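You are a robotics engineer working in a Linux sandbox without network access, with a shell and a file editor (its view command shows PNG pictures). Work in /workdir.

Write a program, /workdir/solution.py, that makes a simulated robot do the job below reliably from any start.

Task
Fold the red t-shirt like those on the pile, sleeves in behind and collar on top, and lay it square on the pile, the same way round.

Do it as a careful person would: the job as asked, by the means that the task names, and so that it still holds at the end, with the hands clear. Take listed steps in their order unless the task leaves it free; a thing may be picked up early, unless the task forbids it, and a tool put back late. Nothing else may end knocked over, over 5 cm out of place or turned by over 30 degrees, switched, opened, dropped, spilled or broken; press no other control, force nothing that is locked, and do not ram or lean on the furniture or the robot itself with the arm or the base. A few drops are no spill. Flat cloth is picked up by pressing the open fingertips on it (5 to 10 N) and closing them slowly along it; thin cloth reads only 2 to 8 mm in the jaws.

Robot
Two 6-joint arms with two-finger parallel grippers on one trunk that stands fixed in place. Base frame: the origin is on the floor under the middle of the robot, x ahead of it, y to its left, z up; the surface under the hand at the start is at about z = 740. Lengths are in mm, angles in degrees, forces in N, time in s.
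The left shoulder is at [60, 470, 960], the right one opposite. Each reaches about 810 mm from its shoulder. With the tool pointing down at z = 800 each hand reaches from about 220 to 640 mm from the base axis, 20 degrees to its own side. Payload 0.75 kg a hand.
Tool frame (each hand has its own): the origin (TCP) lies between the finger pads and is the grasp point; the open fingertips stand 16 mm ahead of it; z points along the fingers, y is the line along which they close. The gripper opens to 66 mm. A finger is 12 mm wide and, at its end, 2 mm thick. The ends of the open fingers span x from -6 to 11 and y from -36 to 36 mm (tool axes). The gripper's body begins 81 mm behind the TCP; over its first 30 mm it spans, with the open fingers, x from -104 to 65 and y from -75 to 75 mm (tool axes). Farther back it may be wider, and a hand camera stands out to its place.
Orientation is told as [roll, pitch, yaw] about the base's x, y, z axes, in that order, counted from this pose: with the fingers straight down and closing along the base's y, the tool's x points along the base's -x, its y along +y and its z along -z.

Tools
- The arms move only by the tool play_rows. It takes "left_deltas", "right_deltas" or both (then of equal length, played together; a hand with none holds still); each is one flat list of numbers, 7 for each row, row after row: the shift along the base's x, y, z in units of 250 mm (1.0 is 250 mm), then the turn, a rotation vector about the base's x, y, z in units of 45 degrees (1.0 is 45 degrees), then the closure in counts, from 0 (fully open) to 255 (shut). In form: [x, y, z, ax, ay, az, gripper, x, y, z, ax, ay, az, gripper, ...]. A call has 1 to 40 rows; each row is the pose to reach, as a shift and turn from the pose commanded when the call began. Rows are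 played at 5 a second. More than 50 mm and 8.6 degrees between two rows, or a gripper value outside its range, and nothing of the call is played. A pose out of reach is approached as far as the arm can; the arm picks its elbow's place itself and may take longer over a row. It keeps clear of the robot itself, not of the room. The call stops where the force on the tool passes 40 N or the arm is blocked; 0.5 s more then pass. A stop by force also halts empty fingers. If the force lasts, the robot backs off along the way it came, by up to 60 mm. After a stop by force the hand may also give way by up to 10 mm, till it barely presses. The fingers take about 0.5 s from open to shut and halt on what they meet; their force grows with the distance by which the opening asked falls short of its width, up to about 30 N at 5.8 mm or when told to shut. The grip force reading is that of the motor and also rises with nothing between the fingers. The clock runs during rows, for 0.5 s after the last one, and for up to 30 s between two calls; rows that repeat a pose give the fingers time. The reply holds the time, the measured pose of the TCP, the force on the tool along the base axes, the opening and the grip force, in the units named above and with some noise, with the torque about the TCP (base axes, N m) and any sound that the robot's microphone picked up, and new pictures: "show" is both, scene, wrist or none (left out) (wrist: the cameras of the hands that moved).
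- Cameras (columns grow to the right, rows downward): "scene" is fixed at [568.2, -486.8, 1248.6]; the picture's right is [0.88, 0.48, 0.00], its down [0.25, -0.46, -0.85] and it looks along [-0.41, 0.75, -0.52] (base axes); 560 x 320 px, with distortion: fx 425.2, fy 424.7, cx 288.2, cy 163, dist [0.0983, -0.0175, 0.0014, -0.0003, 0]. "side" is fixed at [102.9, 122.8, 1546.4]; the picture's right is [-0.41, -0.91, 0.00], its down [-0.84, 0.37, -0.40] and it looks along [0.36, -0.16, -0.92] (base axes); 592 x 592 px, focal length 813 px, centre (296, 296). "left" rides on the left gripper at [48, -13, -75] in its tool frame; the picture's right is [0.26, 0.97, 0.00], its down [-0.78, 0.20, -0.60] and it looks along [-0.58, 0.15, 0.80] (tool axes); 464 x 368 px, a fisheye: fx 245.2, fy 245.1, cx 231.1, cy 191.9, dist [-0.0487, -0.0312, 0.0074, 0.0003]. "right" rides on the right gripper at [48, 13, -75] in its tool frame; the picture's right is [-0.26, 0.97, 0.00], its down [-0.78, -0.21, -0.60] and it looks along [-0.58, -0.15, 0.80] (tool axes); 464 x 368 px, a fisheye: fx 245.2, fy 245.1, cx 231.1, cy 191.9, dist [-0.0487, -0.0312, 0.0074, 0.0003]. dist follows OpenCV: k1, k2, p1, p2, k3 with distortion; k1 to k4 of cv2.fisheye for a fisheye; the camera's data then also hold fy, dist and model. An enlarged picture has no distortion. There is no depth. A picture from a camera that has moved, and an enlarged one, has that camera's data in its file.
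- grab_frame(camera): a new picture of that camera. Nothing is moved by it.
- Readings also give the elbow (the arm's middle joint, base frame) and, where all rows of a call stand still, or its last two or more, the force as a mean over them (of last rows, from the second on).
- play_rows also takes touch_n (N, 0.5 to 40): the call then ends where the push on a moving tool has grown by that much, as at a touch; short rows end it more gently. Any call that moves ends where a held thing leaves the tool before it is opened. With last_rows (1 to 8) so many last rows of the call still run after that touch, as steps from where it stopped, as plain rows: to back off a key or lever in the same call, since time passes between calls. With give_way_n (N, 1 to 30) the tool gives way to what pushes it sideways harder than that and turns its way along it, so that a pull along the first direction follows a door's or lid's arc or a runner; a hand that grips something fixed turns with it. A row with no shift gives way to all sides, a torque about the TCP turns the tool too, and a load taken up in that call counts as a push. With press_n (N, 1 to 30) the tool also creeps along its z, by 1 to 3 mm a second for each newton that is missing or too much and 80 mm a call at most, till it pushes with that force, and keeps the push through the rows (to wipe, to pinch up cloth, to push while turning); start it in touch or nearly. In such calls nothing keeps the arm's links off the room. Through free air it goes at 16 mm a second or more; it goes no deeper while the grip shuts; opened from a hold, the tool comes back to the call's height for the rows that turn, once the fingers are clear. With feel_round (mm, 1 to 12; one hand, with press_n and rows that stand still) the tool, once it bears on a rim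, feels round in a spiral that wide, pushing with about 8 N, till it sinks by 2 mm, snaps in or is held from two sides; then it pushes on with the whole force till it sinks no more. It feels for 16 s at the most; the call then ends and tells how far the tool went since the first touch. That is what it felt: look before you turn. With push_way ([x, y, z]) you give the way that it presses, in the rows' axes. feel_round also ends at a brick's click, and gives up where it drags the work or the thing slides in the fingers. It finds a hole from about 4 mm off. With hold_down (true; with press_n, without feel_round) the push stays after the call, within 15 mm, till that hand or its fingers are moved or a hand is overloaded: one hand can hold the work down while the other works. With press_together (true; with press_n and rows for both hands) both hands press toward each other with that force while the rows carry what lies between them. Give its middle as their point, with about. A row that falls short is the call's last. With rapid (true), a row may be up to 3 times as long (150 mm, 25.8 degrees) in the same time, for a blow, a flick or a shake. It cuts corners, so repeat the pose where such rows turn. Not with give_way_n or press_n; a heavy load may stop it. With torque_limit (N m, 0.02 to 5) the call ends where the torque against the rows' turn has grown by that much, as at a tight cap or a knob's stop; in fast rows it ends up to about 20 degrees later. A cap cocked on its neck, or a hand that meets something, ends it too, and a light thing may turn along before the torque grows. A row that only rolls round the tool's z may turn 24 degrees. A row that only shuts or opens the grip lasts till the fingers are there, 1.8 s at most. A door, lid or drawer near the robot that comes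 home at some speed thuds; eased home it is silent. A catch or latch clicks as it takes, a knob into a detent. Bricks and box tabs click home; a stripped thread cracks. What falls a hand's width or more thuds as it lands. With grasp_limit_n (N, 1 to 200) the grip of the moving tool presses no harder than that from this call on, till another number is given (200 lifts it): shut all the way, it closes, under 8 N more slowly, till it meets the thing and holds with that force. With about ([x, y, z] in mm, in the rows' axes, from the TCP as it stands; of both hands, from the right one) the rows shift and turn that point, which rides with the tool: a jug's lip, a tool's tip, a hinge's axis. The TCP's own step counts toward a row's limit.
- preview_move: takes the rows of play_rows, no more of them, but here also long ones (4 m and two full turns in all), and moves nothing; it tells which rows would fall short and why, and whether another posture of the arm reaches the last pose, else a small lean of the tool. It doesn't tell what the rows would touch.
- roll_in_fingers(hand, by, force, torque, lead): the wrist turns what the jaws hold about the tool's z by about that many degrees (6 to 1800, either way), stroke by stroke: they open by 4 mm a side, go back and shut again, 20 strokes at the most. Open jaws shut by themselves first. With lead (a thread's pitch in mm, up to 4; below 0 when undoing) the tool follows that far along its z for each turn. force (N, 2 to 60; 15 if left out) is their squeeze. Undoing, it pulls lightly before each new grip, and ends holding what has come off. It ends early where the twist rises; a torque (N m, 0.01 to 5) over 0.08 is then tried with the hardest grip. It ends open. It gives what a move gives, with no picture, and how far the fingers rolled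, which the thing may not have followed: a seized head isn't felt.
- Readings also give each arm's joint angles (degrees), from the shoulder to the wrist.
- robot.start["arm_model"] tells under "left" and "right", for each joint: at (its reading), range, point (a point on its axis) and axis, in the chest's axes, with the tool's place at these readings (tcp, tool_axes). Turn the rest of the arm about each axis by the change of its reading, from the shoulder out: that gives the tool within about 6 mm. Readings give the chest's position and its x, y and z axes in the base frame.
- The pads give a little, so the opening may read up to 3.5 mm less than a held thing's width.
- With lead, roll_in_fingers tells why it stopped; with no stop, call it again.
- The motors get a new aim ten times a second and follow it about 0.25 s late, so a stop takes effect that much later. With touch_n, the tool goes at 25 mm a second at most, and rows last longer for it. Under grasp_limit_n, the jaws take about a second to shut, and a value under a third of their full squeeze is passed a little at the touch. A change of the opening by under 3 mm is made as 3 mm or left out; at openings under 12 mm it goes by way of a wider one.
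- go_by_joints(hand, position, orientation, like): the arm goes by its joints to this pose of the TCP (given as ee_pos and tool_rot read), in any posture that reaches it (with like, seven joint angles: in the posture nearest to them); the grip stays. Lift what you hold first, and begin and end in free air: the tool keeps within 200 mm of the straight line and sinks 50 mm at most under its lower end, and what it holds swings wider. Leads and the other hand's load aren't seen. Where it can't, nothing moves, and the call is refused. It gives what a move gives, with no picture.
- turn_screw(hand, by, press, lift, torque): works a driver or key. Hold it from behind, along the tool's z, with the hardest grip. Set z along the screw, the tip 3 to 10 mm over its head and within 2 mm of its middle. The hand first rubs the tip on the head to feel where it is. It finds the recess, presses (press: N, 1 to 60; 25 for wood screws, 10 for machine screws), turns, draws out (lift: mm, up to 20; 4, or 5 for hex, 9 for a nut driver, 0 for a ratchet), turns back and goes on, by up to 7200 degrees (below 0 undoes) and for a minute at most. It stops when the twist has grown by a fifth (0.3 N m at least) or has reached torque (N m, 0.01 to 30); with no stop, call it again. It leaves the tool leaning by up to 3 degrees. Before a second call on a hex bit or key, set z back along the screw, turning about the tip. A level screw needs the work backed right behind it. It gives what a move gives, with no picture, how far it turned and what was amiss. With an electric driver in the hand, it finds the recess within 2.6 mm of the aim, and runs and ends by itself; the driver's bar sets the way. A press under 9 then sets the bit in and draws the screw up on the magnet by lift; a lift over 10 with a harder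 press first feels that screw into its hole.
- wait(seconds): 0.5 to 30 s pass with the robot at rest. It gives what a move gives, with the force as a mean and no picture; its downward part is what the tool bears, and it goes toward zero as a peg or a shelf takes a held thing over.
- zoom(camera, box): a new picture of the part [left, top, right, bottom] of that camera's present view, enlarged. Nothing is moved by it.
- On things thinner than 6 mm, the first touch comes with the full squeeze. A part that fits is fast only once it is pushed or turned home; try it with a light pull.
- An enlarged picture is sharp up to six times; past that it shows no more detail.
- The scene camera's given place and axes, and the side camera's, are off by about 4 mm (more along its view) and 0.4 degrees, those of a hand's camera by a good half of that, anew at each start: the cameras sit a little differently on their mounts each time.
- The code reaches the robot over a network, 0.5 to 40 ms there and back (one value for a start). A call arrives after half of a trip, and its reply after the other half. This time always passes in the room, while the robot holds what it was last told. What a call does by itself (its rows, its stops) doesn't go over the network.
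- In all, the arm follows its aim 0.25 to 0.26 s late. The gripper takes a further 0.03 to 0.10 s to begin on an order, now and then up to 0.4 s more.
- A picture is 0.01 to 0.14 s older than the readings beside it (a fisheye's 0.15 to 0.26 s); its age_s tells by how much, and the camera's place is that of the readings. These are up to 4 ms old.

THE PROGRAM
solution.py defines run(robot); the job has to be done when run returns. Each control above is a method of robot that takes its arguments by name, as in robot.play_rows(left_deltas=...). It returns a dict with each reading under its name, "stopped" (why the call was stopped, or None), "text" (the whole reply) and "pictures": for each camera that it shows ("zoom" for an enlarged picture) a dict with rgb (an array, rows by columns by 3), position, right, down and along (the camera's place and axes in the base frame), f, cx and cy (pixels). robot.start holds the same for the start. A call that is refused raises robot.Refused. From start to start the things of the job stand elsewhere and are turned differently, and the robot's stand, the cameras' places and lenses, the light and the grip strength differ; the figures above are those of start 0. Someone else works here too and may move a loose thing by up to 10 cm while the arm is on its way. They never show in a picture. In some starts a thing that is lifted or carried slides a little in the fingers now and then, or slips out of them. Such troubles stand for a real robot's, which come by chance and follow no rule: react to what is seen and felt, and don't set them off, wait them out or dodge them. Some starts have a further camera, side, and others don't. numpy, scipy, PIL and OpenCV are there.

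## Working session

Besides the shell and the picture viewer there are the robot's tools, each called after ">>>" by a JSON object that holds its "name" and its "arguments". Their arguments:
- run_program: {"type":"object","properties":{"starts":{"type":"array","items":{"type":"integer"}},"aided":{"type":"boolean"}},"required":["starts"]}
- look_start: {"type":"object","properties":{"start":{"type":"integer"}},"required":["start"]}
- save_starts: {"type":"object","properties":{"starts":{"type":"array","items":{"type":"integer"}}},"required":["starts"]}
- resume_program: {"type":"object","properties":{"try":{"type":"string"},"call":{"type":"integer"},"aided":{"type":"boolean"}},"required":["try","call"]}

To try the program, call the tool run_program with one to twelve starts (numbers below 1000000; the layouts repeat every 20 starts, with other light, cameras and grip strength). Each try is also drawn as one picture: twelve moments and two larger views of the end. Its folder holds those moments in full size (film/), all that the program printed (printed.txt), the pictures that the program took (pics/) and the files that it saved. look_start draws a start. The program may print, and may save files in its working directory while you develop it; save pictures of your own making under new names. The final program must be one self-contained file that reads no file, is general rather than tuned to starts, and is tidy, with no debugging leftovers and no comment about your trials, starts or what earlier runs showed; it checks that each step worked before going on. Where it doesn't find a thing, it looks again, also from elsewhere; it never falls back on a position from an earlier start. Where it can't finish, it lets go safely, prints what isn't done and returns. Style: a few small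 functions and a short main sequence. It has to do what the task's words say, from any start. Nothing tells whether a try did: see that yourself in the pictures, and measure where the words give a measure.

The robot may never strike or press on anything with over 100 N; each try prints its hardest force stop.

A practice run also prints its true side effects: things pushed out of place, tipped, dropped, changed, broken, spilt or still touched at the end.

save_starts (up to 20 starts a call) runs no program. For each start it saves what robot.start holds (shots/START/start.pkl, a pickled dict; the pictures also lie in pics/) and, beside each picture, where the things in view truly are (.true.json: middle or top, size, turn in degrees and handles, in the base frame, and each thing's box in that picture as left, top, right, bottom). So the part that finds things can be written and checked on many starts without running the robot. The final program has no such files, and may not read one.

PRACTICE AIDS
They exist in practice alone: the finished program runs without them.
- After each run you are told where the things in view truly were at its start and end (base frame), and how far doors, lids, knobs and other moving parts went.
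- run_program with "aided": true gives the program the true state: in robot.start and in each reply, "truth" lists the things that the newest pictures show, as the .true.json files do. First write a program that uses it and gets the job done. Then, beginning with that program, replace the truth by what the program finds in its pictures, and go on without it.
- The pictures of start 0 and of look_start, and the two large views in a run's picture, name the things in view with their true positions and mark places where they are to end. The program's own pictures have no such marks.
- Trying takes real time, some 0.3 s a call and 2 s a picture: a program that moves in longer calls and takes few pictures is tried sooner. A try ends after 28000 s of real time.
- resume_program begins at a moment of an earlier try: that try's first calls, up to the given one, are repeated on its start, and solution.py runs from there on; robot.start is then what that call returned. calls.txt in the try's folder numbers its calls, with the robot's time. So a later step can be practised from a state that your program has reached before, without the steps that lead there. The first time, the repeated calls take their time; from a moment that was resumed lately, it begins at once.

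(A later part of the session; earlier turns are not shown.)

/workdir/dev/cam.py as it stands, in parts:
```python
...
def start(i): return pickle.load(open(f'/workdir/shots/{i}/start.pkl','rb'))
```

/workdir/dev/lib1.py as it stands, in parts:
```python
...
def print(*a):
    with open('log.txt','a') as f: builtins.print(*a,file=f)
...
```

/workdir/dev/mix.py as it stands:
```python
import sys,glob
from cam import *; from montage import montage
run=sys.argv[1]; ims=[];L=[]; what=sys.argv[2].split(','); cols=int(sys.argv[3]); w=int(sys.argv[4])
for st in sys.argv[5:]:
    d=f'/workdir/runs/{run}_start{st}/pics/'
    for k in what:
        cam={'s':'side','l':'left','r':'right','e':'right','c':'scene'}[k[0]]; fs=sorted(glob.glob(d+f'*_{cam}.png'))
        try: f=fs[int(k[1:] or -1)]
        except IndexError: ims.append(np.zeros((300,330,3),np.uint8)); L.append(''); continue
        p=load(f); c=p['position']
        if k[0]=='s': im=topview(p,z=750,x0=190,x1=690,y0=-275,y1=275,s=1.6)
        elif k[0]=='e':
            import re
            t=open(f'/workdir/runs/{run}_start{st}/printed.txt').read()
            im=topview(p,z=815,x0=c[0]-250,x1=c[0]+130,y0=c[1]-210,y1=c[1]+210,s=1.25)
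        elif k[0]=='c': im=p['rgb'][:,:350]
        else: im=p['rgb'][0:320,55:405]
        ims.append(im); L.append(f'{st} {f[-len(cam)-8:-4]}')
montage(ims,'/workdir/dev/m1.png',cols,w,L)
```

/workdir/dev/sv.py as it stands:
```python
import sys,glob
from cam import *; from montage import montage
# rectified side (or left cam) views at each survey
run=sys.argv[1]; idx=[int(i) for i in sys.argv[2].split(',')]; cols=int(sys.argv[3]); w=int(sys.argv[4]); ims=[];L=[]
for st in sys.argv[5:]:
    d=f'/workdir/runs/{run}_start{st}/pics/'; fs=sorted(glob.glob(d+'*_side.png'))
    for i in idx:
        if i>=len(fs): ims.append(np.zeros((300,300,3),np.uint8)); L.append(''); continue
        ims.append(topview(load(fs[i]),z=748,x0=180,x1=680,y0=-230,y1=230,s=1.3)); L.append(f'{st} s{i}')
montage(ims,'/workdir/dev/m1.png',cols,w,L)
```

```bash
cd /workdir/dev; python3 sv.py 013 5 6 300 2 4 8 10 18 9 15 12 79 7 3 31; cp m1.png m2.png; python3 sv.py 013 6 6 300 2 4 8 10 18 9 15 12 79 7 3 31; cp m1.png m3.png; python3 mix.py 013 r-1 6 300 2 4 8 10 18 9 15 12 79 7 3 31; cd ../runs; for s in 2 4 8 10 18 9 15 12 79 7 3 31; do echo == $s; head -1 013_start$s/log.txt; grep -h "^pinch\|^landed\|ABORT\|>>" 013_start$s/log.txt | sed "s/{.*//" | cut -c1-300 | tr '\n' ';'; echo; done
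```

```text
== 2
{}
pinch right 0 2.5 ;pinch left 0 2.3 ;landed [2.5, 2.3];pinch left 0 2.3 ;pinch right 0 2.3 ;landed [2.3, 2.3];pinch left 0 3.2 ;pinch right 0 4.3 ;landed [3.1, 4.1];pinch right 0 7.6 ;
== 4
{'follow': 40, 'sweep2': 30, 'land2': 14, 'karc': 0.35, 'kpow': 2, 'ch': 100, 'clean': 0}
pinch right 0 2.2 ;pinch left 0 2.5 ;landed [2.2, 2.2];pinch left 0 2.0 ;pinch right 0 2.5 ;landed [2.0, 2.5];pinch left 0 3.0 ;pinch right 0 4.0 ;landed [2.8, 3.5];pinch right 0 3.0 ;pinch right 1 5.0 ;
== 8
{'s': 0.7, 'follow': 30, 'spot2': (228, -5), 'karc': 0.58, 'kpow': 1.7, 'ch': 150, 'clean': 30}
pinch right 0 2.5 ;pinch left 0 2.1 ;landed [2.5, 2.1];pinch left 0 0.0 ;pinch right 0 3.4 ;pinch left 1 0.0 ;pinch left 2 2.1 ;landed [2.1, 3.4];   >> ['left hand out of reach, approached as far as the arm can: row 1 (row 1: joint 6 at its end (1 is at the shoulder); short by 21.0 mm and 1.0 degrees)', "left joints allow a turn about the tool's z of: [350.0, 0.0]", "right joints allow a turn about the tool's z of: [50.0, -290.0]"];ABORT lower;
== 10
{'gap2': 32, 'bite2': 18, 's': 0.4, 'spot2': (320, -10), 'spot1': ((325, 170), (70, 75)), 'kgap': 60, 'kbite': 46, 'cgap': 66, 'cbite': 54}
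pinch right 0 2.2 ;pinch left 0 0.0 ;pinch left 1 1.5 ;landed [2.1, 1.6];pinch left 0 2.3 ;pinch right 0 2.3 ;landed [2.3, 2.3];pinch left 0 2.6 ;pinch right 0 2.4 ;landed [2.2, 2.3];pinch right 0 3.2 ;pinch right 1 6.0 ;   >> ["right hand out of reach, approached as far as the arm can: row 5 (row 5: the arm would meet the robot's body; short by 7.0 mm and 0.0 degrees)", "right joints allow a turn about the tool's z of: [50.0, -220.0]"];ABORT release;
== 18
{'karc': 0.35, 'kpow': 2, 'kgap': 60, 'kbite': 46, 'cstay': 0.8}
pinch right 0 2.3 ;pinch left 0 2.9 ;landed [2.3, 2.9];pinch left 0 2.6 ;pinch right 0 2.6 ;landed [2.5, 2.4];pinch left 0 3.6 ;pinch right 0 2.4 ;landed [1.7, 2.2];pinch right 0 7.9 ;
== 9
{'follow': 40, 'sweep2': 30, 'land2': 14, 'karc': 0.58, 'kpow': 1.7, 'kstay': 0, 'cgap': 50, 'cbite': 36}
pinch right 0 2.7 ;pinch left 0 2.4 ;landed [2.4, 2.4];pinch left 0 3.2 ;pinch right 0 2.4 ;landed [2.7, 1.9];pinch left 0 2.7 ;pinch right 0 1.6 ;landed [2.4, 1.4];pinch right 0 6.5 ;
== 15
{'s': 0.7, 'follow': 30, 'spot2': (228, -5), 'kgap': 42, 'kbite': 28, 'kout': 30, 'clean': 40}
pinch right 0 2.7 ;pinch left 0 2.4 ;landed [2.4, 2.4];pinch left 0 0.0 ;pinch right 0 2.1 ;pinch left 1 2.4 ;landed [2.4, 2.1];pinch left 0 1.8 ;pinch right 0 2.1 ;landed [1.8, 1.8];pinch right 0 3.3 ;pinch right 1 4.5 ;
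== 12
{'gap2': 32, 'bite2': 18, 's': 0.4, 'spot2': (320, -10), 'spot1': ((325, 170), (70, 75)), 'karc': 0.35, 'kpow': 2, 'kstay': 1, 'ktwist': 0.5}
pinch right 0 4.6 ;pinch left 0 0.0 ;pinch left 1 2.3 ;landed [3.8, 2.3];   >> ["left joints allow a turn about the tool's z of: [230.0, -110.0]", "right joints allow a turn about the tool's z of: [100.0, -250.0]", 'stopped in row 3 (left hand): the held thing left the tool; the commanded pose is now the measured one'];pinch left 0 3.4 ;pinch right 0 0.0 ;pinch right 1 1.5 ;landed [3.4, 1.5];pinch left 0 3.0 ;pinch right 0 3.4 ;   >> ['right hand out of reach, approached as far as the arm can: row 5 (row 5: joint 6 at its end (1 is at the shoulder); short by 7.0 mm and 4.0 degrees)', "left joints allow a turn about the tool's z of: [340.0, 0.0]", "right joints allow a turn about the tool's z of: [0.0, -350.0]"];ABORT pull;
== 79
{'karc': 0.58, 'kpow': 1.7, 'kgap': 60, 'kbite': 46, 'kstay': 1, 'stay': 0.5}
pinch right 0 2.3 ;pinch left 0 1.7 ;landed [2.3, 1.7];pinch left 0 3.6 ;pinch right 0 2.0 ;landed [3.3, 2.0];pinch left 0 3.3 ;pinch right 0 2.3 ;   >> ['left hand out of reach, approached as far as the arm can: row 1 (row 1: joint 6 at its end (1 is at the shoulder); short by 17.0 mm and 4.0 degrees)', "left joints allow a turn about the tool's z of: [350.0, 0.0]", "right joints allow a turn about the tool's z of: [10.0, -330.0]"];ABORT pull;
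== 7
{'follow': 40, 'sweep2': 30, 'land2': 14, 'ktwist': 0.5, 'kland': 34, 'cland': 24}
pinch right 0 2.2 ;pinch left 0 2.2 ;landed [2.2, 2.2];pinch left 0 2.2 ;pinch right 0 2.2 ;landed [2.2, 2.2];pinch left 0 3.9 ;pinch right 0 3.1 ;landed [3.9, 3.1];pinch right 0 6.2 ;
== 3
{'s': 0.7, 'follow': 30, 'spot2': (228, -5), 'karc': 0.35, 'kpow': 2, 'kgap': 42, 'kbite': 28, 'kwide': -3}
pinch right 0 3.2 ;pinch left 0 2.2 ;landed [3.2, 2.2];pinch left 0 0.0 ;pinch right 0 2.2 ;pinch left 1 2.2 ;landed [2.2, 2.0];pinch left 0 3.2 ;pinch right 0 2.4 ;landed [2.6, 2.2];pinch right 0 6.8 ;
== 31
{'gap2': 32, 'bite2': 18, 's': 0.4, 'spot2': (320, -10), 'spot1': ((325, 170), (70, 75)), 'karc': 0.58, 'kpow': 1.7, 'kwide': 7, 'ch': 150}
pinch right 0 3.2 ;pinch left 0 1.6 ;landed [3.2, 1.6];pinch left 0 2.4 ;pinch right 0 2.4 ;landed [2.0, 2.4];pinch left 0 2.4 ;pinch right 0 3.2 ;landed [2.4, 2.8];pinch right 0 8.0 ;
```

View /workdir/dev/m2.png

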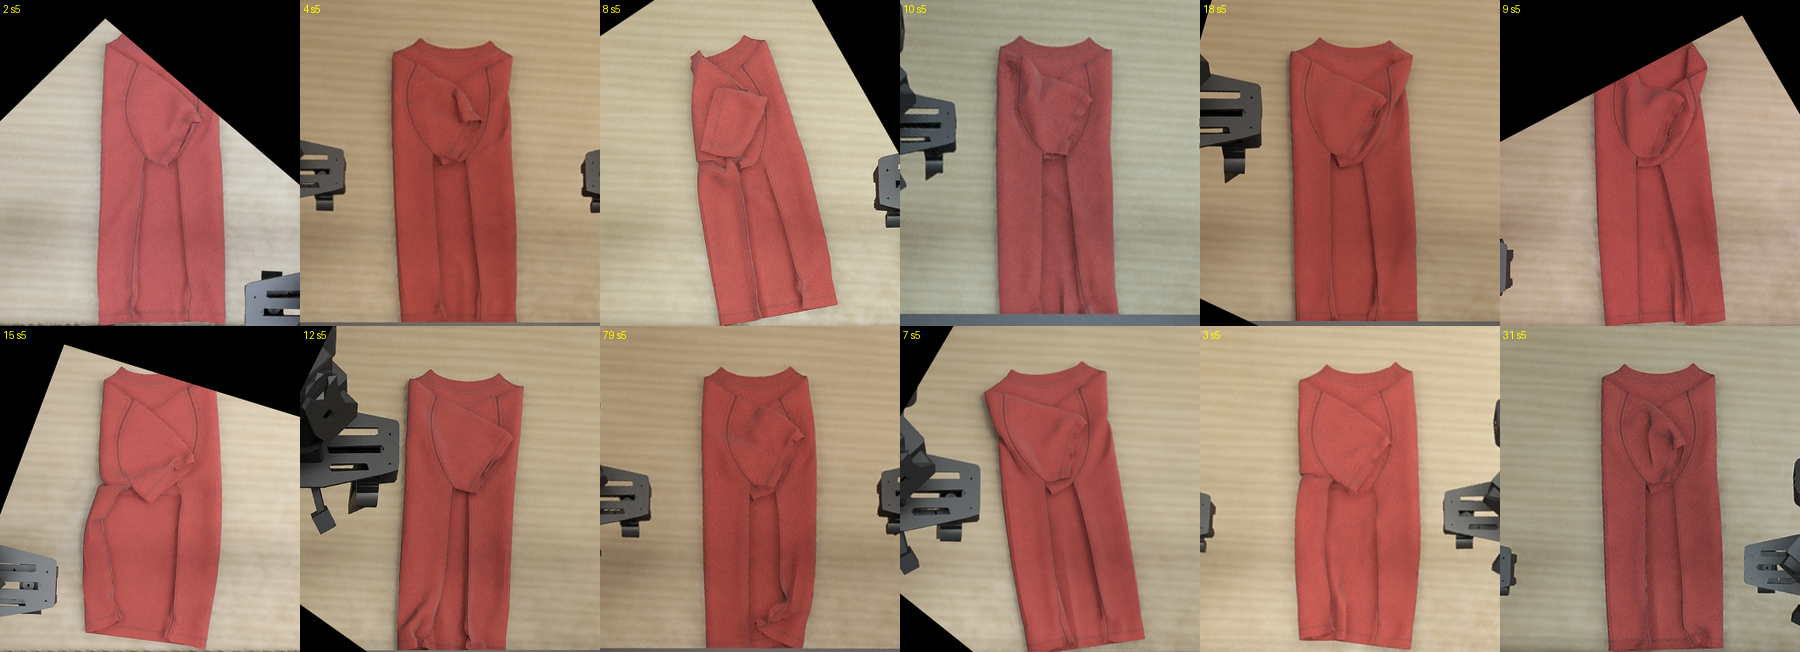

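View /workdir/dev/m3.png

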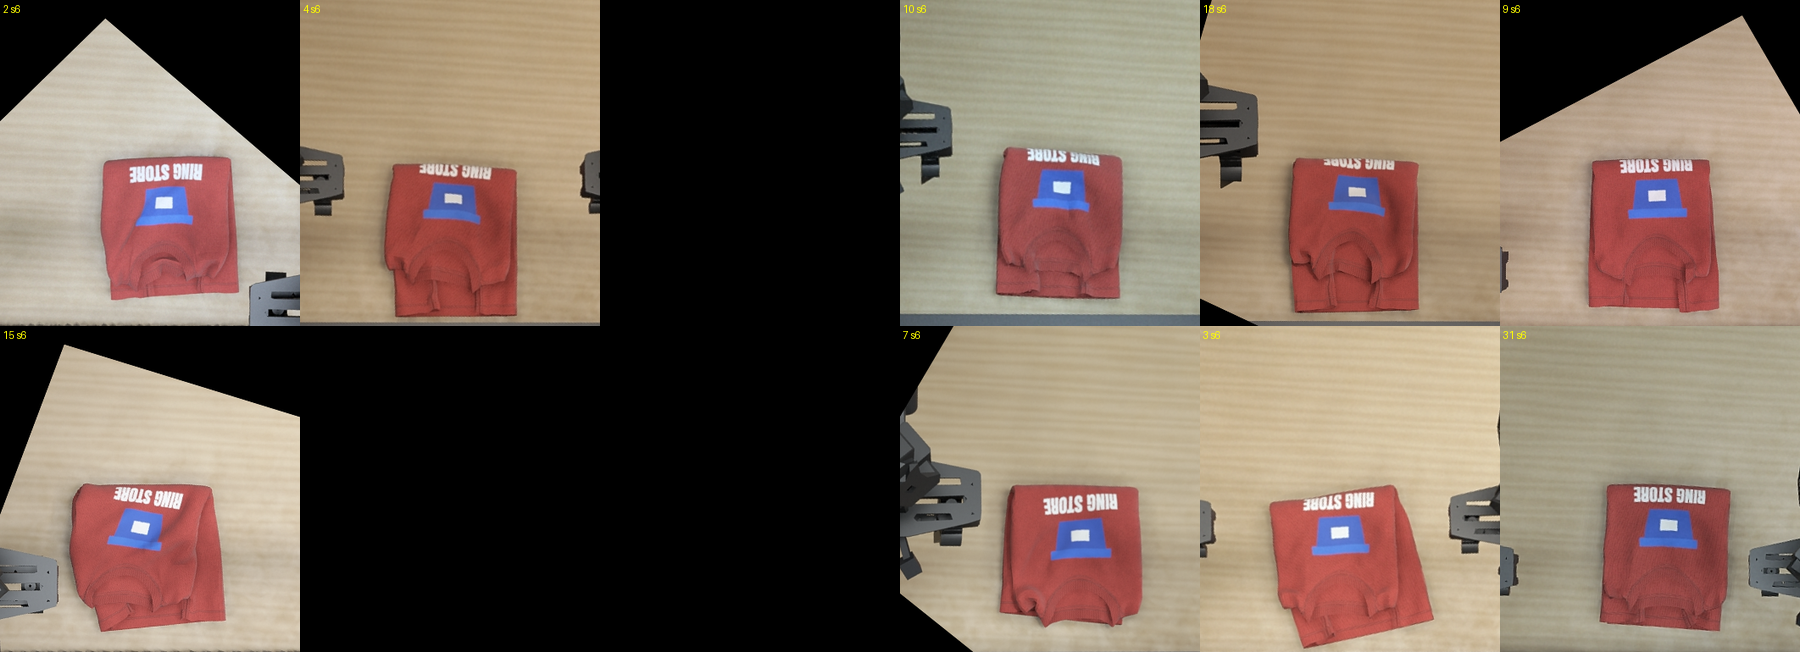

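View /workdir/dev/m1.png

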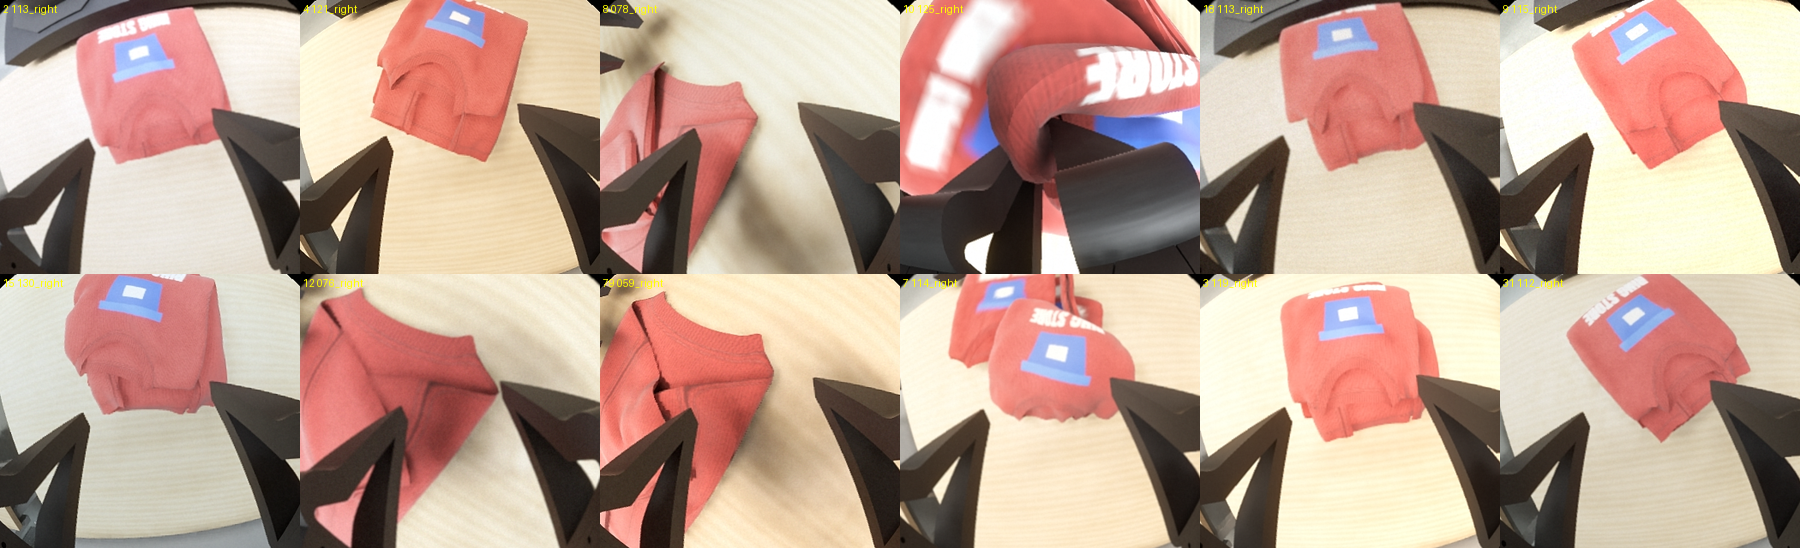

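```bash
cd /workdir/dev; python3 mix.py 013 l-5,l-4,l-3,l-2,l-1 5 330 4 15 7 3 2; cd ../runs; for s in 4 10 15 7 3 2 18 9 31; do echo == $s;  grep -h -A1 "^tow" 013_start$s/log.txt | cut -c1-250;  grep -h "^pile\|TRUE top" 013_start$s/log.txt | cut -c1-100 | tr '\n' ';'; echo; done
```

```text
== 4
tow [392.7 -38.2 130.8] [ 388.3 -421.   -27.2] [-81.6 -66.1] [-32.9 -32.3 -31.4 -33.8 -41.4 -51.1 -52.  -37.8] [[ 496.1  569.8  601.6  589.8  522.8  405.2  281.5]
 [ -56.7 -153.2 -261.5 -368.2 -453.1 -478.4 -443.3]]
pile [ 390.4 -420.8  -26. ] [220.5 189.5   1.4] 1.0;pile [ 388.3 -421.   -27.2] [220.4 190.3   1.7] 1.0;TRUE top [390.0, -422.0, 792.0] -27.0 0;TRUE top [390.0, -424.0, 792.0] -29.0 0;TRUE top [372.0, -431.0, 792.0] -35.0 0;TRUE top [372.0, -431.0, 792.0] -35.0 0;TRUE top [372.0, -431.0, 792.0] -35.0 0;
== 10
tow [396.7 -43.  131.6] [ 379.9 -410.6  -29.1] [-67.4 -56.4] [-32.2 -31.8 -30.7 -33.  -40.6 -50.8 -51.7 -36.7] [[ 483.6  558.6  592.5  584.   521.4  408.7  289.7]
 [ -55.9 -146.8 -250.7 -354.  -436.9 -461.7 -427.9]]
pile [ 379.2 -419.9  -28.3] [220.3 190.9   1.8] 0.87;pile [ 379.9 -410.6  -29.1] [221.2 190.8   2.4] 1.0;TRUE top [383.0, -409.0, 792.0] -30.0 0;TRUE top [382.0, -412.0, 793.0] -32.0 0;TRUE top [308.0, -449.0, 795.0] -34.0 9;TRUE top [368.0, -423.0, 796.0] -30.0 0;
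== 15
tow [394.9 -50.9 124. ] [ 450.9 -427.7   -6.9] [-77.4 -75.2] [-32.1 -31.1 -31.3 -34.1 -40.  -46.4 -47.7 -39.8] [[ 500.5  564.3  599.2  600.1  557.6  470.9  361.9]
 [ -73.  -152.4 -243.  -337.5 -423.5 -479.6 -495.5]]
pile [ 452.9 -420.3   -7.9] [221.2 189.9   1.1] 0.89;pile [ 450.9 -427.7   -6.9] [220.5 189.6   1.9] 0.96;TRUE top [449.0, -423.0, 792.0] -5.0 0;TRUE top [449.0, -423.0, 792.0] -5.0 0;TRUE top [442.0, -435.0, 792.0] -13.0 0;TRUE top [442.0, -435.0, 792.0] -13.0 0;TRUE top [442.0, -435.0, 792.0] -13.0 0;
== 7
tow [391.7 -49.6 129.2] [ 403.6 -438.6  -17.2] [-77.4 -65.4] [-32.5 -32.1 -31.6 -33.8 -39.9 -47.3 -48.3 -37.9] [[ 491.3  560.8  592.9  585.2  528.8  425.8  306.6]
 [ -68.2 -157.5 -258.6 -360.3 -446.2 -488.3 -479.8]]
pile [ 405.6 -436.8  -16.7] [219.3 189.3   1.2] 1.0;pile [ 403.6 -438.6  -17.2] [218.7 189.3   1.4] 1.0;TRUE top [404.0, -438.0, 792.0] -18.0 0;TRUE top [404.0, -438.0, 792.0] -18.0 0;TRUE top [322.0, -499.0, 794.0] -27.0 10;TRUE top [371.0, -458.0, 812.0] -3.0 21;TRUE top [302.0, -496.0, 793.0] -19.0 2;
== 3
tow [412.1 -44.5 113.5] [ 426.2 -405.5    2. ] [-82.9 -72.7] [-32.2 -31.8 -32.5 -34.8 -38.8 -42.8 -44.1 -40. ] [[ 511.8  550.3  564.8  552.2  508.7  435.2  343.1]
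 [ -91.6 -170.5 -254.1 -336.9 -410.1 -461.3 -483.9]]
pile [ 425.4 -403.1    3.2] [221.8 188.3   2.7] 0.91;pile [ 426.2 -405.5    2. ] [220.9 189.6   2.4] 0.95;TRUE top [430.0, -405.0, 792.0] 3.0 0;TRUE top [430.0, -405.0, 792.0] 3.0 0;TRUE top [427.0, -411.0, 792.0] 0.0 0;TRUE top [426.0, -412.0, 792.0] 0.0 0;TRUE top [426.0, -412.0, 792.0] 0.0 0;
== 2
tow [449.8 -30.8  69.8] [ 306.9 -357.1    3.5] [-81.  -73.1] [-33.1 -33.3 -31.4 -28.4 -25.3 -22.7 -20.9 -20. ] [[ 490.5  468.6  433.4  389.9  340.6  286.4  227.7]
 [-132.1 -202.  -263.2 -316.5 -363.3 -404.  -437.8]]
pile [ 307.2 -354.8    2.2] [231.4 182.9   3.2] 0.56;pile [ 306.9 -357.1    3.5] [215.5 184.5   4. ] 0.98;TRUE top [305.0, -353.0, 792.0] 1.0 0;TRUE top [305.0, -353.0, 792.0] 1.0 0;TRUE top [305.0, -353.0, 792.0] 1.0 0;TRUE top [305.0, -353.0, 792.0] 1.0 0;TRUE top [305.0, -353.0, 792.0] 1.0 0;
== 18
tow [440.3 -10.6  81.7] [ 304.7 -379.3    1.6] [-81.1 -73. ] [-34.4 -35.7 -33.8 -30.4 -26.8 -24.  -22.4 -22.1] [[ 500.8  488.2  454.7  408.7  354.1  291.9  222.8]
 [-101.4 -184.5 -257.6 -320.7 -375.3 -421.5 -457.3]]
pile [ 308.5 -372.4    0.8] [230.3 185.    3.9] 0.58;pile [ 304.7 -379.3    1.6] [218.9 187.    4. ] 1.0;TRUE top [307.0, -377.0, 792.0] 1.0 0;TRUE top [307.0, -377.0, 792.0] 1.0 0;TRUE top [307.0, -377.0, 792.0] 1.0 0;TRUE top [307.0, -377.0, 792.0] 1.0 0;TRUE top [307.0, -377.0, 792.0] 1.0 0;
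== 9
tow [427.8 -17.8  83.7] [ 336.1 -440.1   16. ] [-86.3 -70.6] [-29.4 -29.7 -27.8 -24.8 -21.7 -19.2 -17.5 -16.6] [[ 488.5  484.1  461.2  426.1  381.8  329.7  270.4]
 [-111.3 -197.2 -276.8 -349.9 -417.6 -479.7 -535.1]]
pile [ 335.6 -442.8   17.2] [225.  185.9   5.3] 0.78;pile [ 336.1 -440.1   16. ] [219.8 187.5   4.6] 0.96;TRUE top [342.0, -442.0, 792.0] 16.0 0;TRUE top [342.0, -442.0, 792.0] 16.0 0;TRUE top [342.0, -442.0, 792.0] 16.0 0;TRUE top [342.0, -442.0, 792.0] 16.0 0;TRUE top [342.0, -442.0, 792.0] 16.0 0;
== 31
tow [431.7 -38.7  72.8] [ 402.6 -444.7   27.2] [-82.1 -65.7] [-12.2 -13.2 -14.5 -16.1 -17.8 -19.4 -20.8 -21.5] [[ 470.1  478.2  477.   465.1  441.5  405.7  357.8]
 [-136.6 -208.9 -281.7 -353.5 -422.4 -486.6 -544.3]]
pile [ 400.8 -449.3   29.4] [219.8 184.5   3.8] 1.0;pile [ 402.6 -444.7   27.2] [217.  185.7   3. ] 1.0;TRUE top [404.0, -440.0, 792.0] 27.0 0;TRUE top [404.0, -440.0, 792.0] 27.0 0;TRUE top [404.0, -440.0, 792.0] 27.0 0;TRUE top [404.0, -440.0, 792.0] 27.0 0;TRUE top [404.0, -440.0, 792.0] 27.0 0;
```

View /workdir/dev/m1.png

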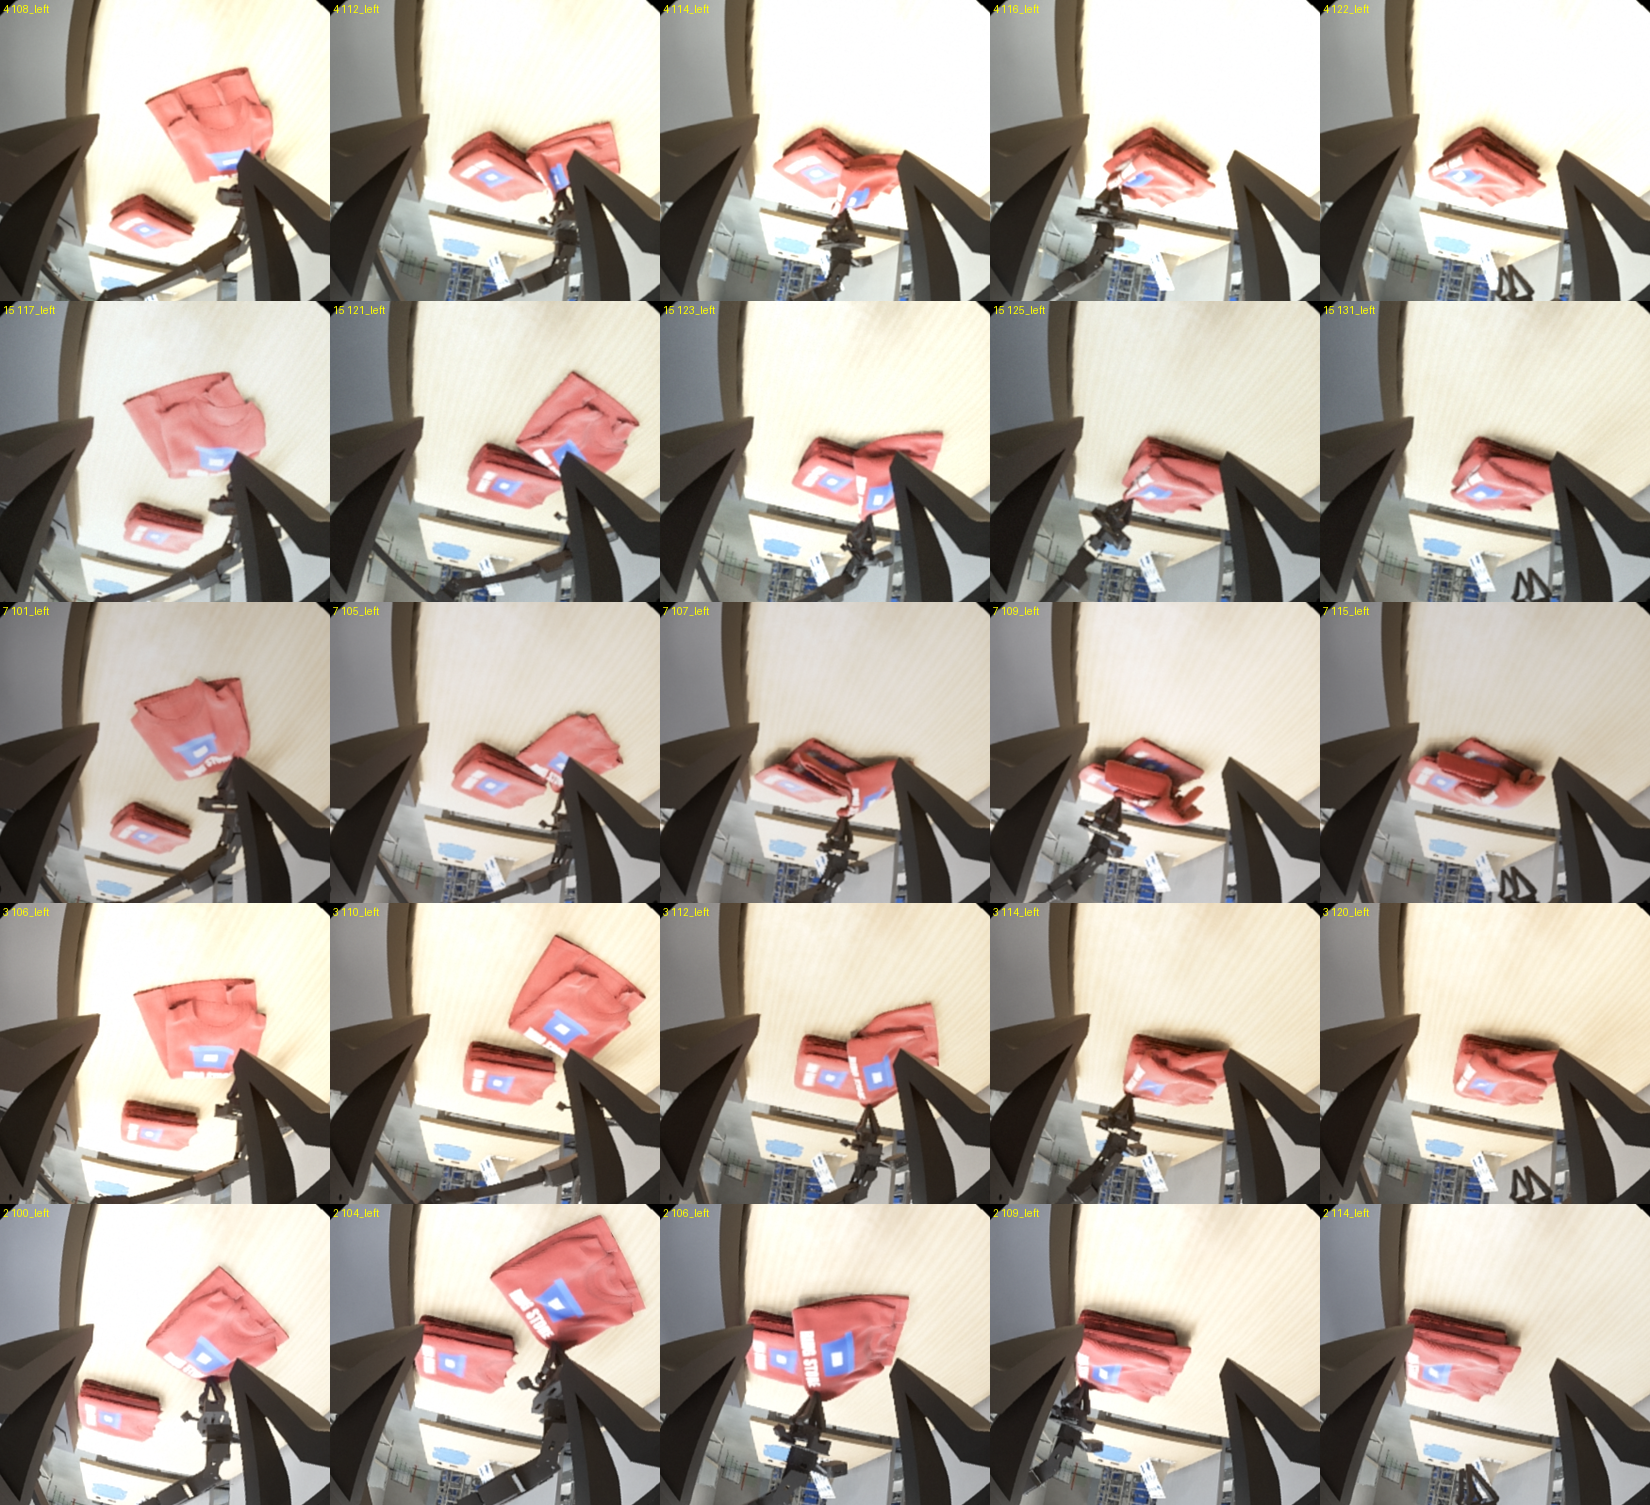

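```bash
cd /workdir/runs; grep -B8 -A8 "left the tool" 013_start12/log.txt | cut -c1-200; for s in 8 12 79; do echo == $s; grep "^survey" 013_start$s/log.txt | tail -1 | cut -c1-200;  tail -8 013_start$s/log.txt | cut -c1-160; done; grep -A1 "^tow" 012_start59/log.txt; grep "tow:" 012_start59/log.txt | cut -c1-120
```

```text
shift left [-8.7 -5.7] lean [-1.9  3.5]
shift right [-5.  -5.9] lean [-25.6   5. ]
  pinch:501 t=57.6/684 l aim=[526.5 111.4 758.3  27.6  -1.9   3.5] lag=[0.  4.8 1.8] F=[1.5, -0.4, 0.7] gap=38.4
  pinch:501 t=57.6/684 r aim=[264.7  65.2 758.1  -2.2 -25.6   5. ] lag=[-1.6 -1.7  2.6] F=[0.7, 0.6, 0.9] gap=31.5
  pinch:502 t=58.5/691 l aim=[523.4 107.1 735.3  27.6  -1.9   3.5] lag=[1.6 6.7 8.3] F=[-3.2, 3.9, 12.1] gap=39.1
  pinch:502 t=58.5/691 r aim=[264.8  64.9 735.1  -2.2 -25.6   5. ] lag=[-2.  -1.4  8.1] F=[-0.5, -2.4, 9.6] gap=31.9
  pinch:505 t=60.8/738 l aim=[526.1 112.3 743.1  29.4   0.5   7.6] lag=[0. 0. 0.] F=[-0.8, -0.1, 4.6] gap=16.0
  pinch:505 t=60.8/738 r aim=[263.5  62.4 743.7  -6.6   1.5   1.3] lag=[0. 0. 0.] F=[-0.1, -0.5, 3.8] gap=12.5
   >> ["left joints allow a turn about the tool's z of: [230.0, -110.0]", "right joints allow a turn about the tool's z of: [100.0, -250.0]", 'stopped in row 3 (left hand): the held thing left the too
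  pinch:506 t=62.3/762 l aim=[523.4 111.9 751.   29.4   0.5   7.6] lag=[-1.2 -1.6 -4.9] F=[5.9, -3.6, -2.1] gap=3.4
  pinch:506 t=62.3/762 r aim=[263.2  63.1 751.   -6.6   1.5   1.3] lag=[-1.8  0.8  2.9] F=[-2.6, -6.2, 0.7] gap=0.0
pinch left 0 3.4 {'gap': 38, 'bite': 24, 'tilt': 4, 'stay': 0}
pinch right 0 0.0 {'gap': 32, 'bite': 18, 'tilt': 4, 'stay': 0}
  pinch:494 t=64.4/794 r aim=[268.1  68.  779.3  -2.2 -26.2   8. ] lag=[0.3 0.4 0.8] F=[-0.7, -3.0, -0.5] gap=38.4
shift right [-3.7  1.1] lean [-26.2   8. ]
  pinch:501 t=65.6/815 r aim=[264.1  68.6 759.3  -2.2 -26.2   8. ] lag=[-0.2  1.6  4.7] F=[-1.5, -5.5, 1.6] gap=38.4
  pinch:502 t=66.5/829 r aim=[264.6  67.4 736.3  -2.2 -26.2   8. ] lag=[-0.5  4.   7.5] F=[-1.1, -2.9, 4.1] gap=38.0
== 8
survey [198.7 -50.4   9.9] {'right': array([93. , 69.2]), 'left': array([99.7, 81.4])} None seen 0.88 [array([-4.1, -1.2,  0.1]), array([-4.1,  0.3,  0.5])]
  pinch:494 t=95.5/1262 l aim=[594.5  93.3 780.5 144.9 -15.   20.3] lag=[-2.7  1.2  1.8] F=[0.6, -0.1, 0.8] gap=50.9
  pinch:494 t=95.5/1262 r aim=[ 622.4  -38.5  780.5 -125.1  -19.2  -41.2] lag=[-5.4 -0.4 -1.9] F=[0.9, 0.0, 1.7] gap=50.9
shift left [-10.7 -18.8] lean [-15.   20.3]
shift right [-9.3 21.3] lean [-19.2 -41.2]
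  pinch:501 t=96.4/1266 l aim=[591.5  94.9 781.  141.6 -14.9  15.1] lag=[0. 0. 0.] F=[-0.5, 1.0, 1.4] gap=50.9
  pinch:501 t=96.4/1266 r aim=[ 615.2  -18.7  774.  -118.6  -19.9  -48.2] lag=[0. 0. 0.] F=[1.0, 0.9, 1.9] gap=50.9
   >> ['left hand out of reach, approached as far as the arm can: row 1 (row 1: joint 6 at its end (1 is at the shoulder); short by 21.0 mm and 1.0 degrees)', "
ABORT lower
== 12
survey [169.1  -8.9  -2.3] {'right': array([77.2, 85.3]), 'left': array([91.7, 89. ])} None seen 0.83 [array([ 3.9,  0.6, -1.3]), array([-3.1, -0.9,  5.1])]
  pinch:506 t=93.8/1145 l aim=[577.7  42.9 751.  132.7 -14.8  27.8] lag=[ 7.4  5.  -3.2] F=[7.2, -4.4, 1.9] gap=3.0
  pinch:506 t=93.8/1145 r aim=[ 566.5  -91.9  751.  -137.3   -8.4  -18.6] lag=[ 2.  -4.7 -5. ] F=[2.6, 0.1, 1.8] gap=3.4
pinch left 0 3.0 {'gap': 50, 'bite': 36, 'tilt': 8, 'stay': 1}
pinch right 0 3.4 {'gap': 50, 'bite': 36, 'tilt': 8, 'stay': 1}
  fold:545 t=95.3/1182 l aim=[655.1  60.7 763.8 130.5 -32.4  26.9] lag=[0. 0. 0.] F=[1.1, 0.2, 2.3] gap=2.7
  fold:545 t=95.3/1182 r aim=[ 638.6  -78.8  762.5 -136.9  -25.7  -18.8] lag=[0. 0. 0.] F=[1.5, 0.3, 0.6] gap=3.4
   >> ['right hand out of reach, approached as far as the arm can: row 5 (row 5: joint 6 at its end (1 is at the shoulder); short by 7.0 mm and 4.0 degrees)', "
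ABORT pull
== 79
survey [178.8 -25.9   2.2] {'right': array([71.5, 92.1]), 'left': array([95.3, 89.2])} None seen 0.85 [array([-1.2, -2.2, -5.5]), array([-1.1, -1.4, -1.8])]
  pinch:506 t=69.3/1029 l aim=[570.3  44.8 751.  137.2 -14.6  24.4] lag=[ 1.1  7.6 -9.7] F=[6.3, -4.0, 1.0] gap=3.3
  pinch:506 t=69.3/1029 r aim=[ 572.3  -58.9  751.  -132.8  -12.5  -25.2] lag=[-0.6 -5.7 -9.6] F=[7.1, 3.9, 1.0] gap=2.3
pinch left 0 3.3 {'gap': 60, 'bite': 46, 'tilt': 8, 'stay': 1}
pinch right 0 2.3 {'gap': 60, 'bite': 46, 'tilt': 8, 'stay': 1}
  fold:545 t=70.1/1044 l aim=[571.4  52.4 741.3 140.2 -14.   19.4] lag=[0. 0. 0.] F=[6.7, -3.7, 0.5] gap=3.3
  fold:545 t=70.1/1044 r aim=[ 582.9  -66.2  747.4 -129.8  -10.8  -21.6] lag=[0. 0. 0.] F=[-7.7, -5.0, 1.1] gap=2.3
   >> ['left hand out of reach, approached as far as the arm can: row 1 (row 1: joint 6 at its end (1 is at the shoulder); short by 17.0 mm and 4.0 degrees)', "
ABORT pull
tow [423.3 -29.4 115.8] [ 374. -435.  -18.] [-77.1 -92.6] [-39.3 -44.7 -43.9 -40.2 -37.3 -36.4 -36.7 -35.7] [[ 540.2  584.5  576.8  535.6  469.3  379.6  272.1]
 [ -58.5 -161.6 -267.6 -359.7 -434.  -483.6 -499.2]]
  tow:630 t=128.0/1316 l aim=[ 330.  120. 1020.  -90.    0.   15.] lag=[-2.7  2.1 -0.7] F=[-3.6, 2.8, -1.1] gap=66.0
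  tow:649 t=132.5/1404 r aim=[ 559.6 -315.6  796.     9.3    0.    -0. ] lag=[ -5.5   2.4 -10.4] F=[6.4, 2.5, -2.3] gap=
  tow:649 t=132.5/1404 l aim=[ 330.  -20. 1020.  -90.    0.   25.] lag=[ 0.   4.3 -6.5] F=[-2.5, 5.4, -1.8] gap=66.0
  tow:649 t=134.5/1439 r aim=[ 494.1 -411.5  840.5  -14.7   -0.    -0. ] lag=[-1.6  3.5 -3.1] F=[4.6, 1.8, -1.1] gap=3.3
  tow:649 t=136.6/1481 r aim=[ 396.1 -477.5  850.   -38.2   -0.    -0. ] lag=[-0.6  5.   2.5] F=[3.1, 0.0, -1.0] gap=3.3
  tow:649 t=138.6/1522 r aim=[ 272.1 -499.2  814.   -63.    -0.    -0. ] lag=[2.2 2.4 6.7] F=[2.5, 0.1, -1.1] gap=3.3
  tow:655 t=141.1/1557 r aim=[ 236.5 -517.4  924.   -63.     0.     0. ] lag=[-3.1  3.8  0.3] F=[-0.2, 0.5, -1.5] gap=30
```

```bash
cd /workdir/dev; python3 mix.py 013 c-1 6 300 2 4 8 10 18 9 15 12 79 7 3 31; python3 -c "
from cam import *
import numpy as np
s=start(0)
for h in ('left','right'):
    m=s['arm_model'][h]
    for k in m: print(h,k,np.round(m[k],2).tolist())
"
```

```text
left at [51.36, 13.62, 0.0, 75.81, 0.04, 91.68, 51.09]
left range [[-175.0, 175.0], [-104.0, 70.0], [0.0, 0.0], [2.0, 178.0], [-175.0, 175.0], [-105.0, 126.0], [-175.0, 175.0]]
left point [[60.0, 470.0, -48.0], [60.0, 470.0, 0.0], [60.0, 470.0, 0.0], [140.3, 369.6, 277.5], [265.1, 213.4, 279.5], [327.6, 135.3, 280.5], [326.3, 136.8, 175.8]]
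left axis [[0.0, 0.0, -1.0], [0.78, 0.62, 0.0], [0.0, 0.0, 0.0], [0.78, 0.62, 0.0], [-0.62, 0.78, -0.01], [0.78, 0.62, -0.0], [0.01, -0.01, 1.0]]Traceback (most recent call last):
  File "<string>", line 7, in <module>
    for k in m: print(h,k,np.round(m[k],2).tolist())
                          ~~~~~~~~^^^^^^^^
    return _wrapfunc(a, 'round', decimals=decimals, out=out)
    return _wrapit(obj, method, *args, **kwds)
    result = getattr(arr, method)(*args, **kwds)
numpy._core._exceptions._UFuncOutputCastingError: Cannot cast ufunc 'multiply' output from dtype('float64') to dtype('bool') with casting rule 'same_kind'
```

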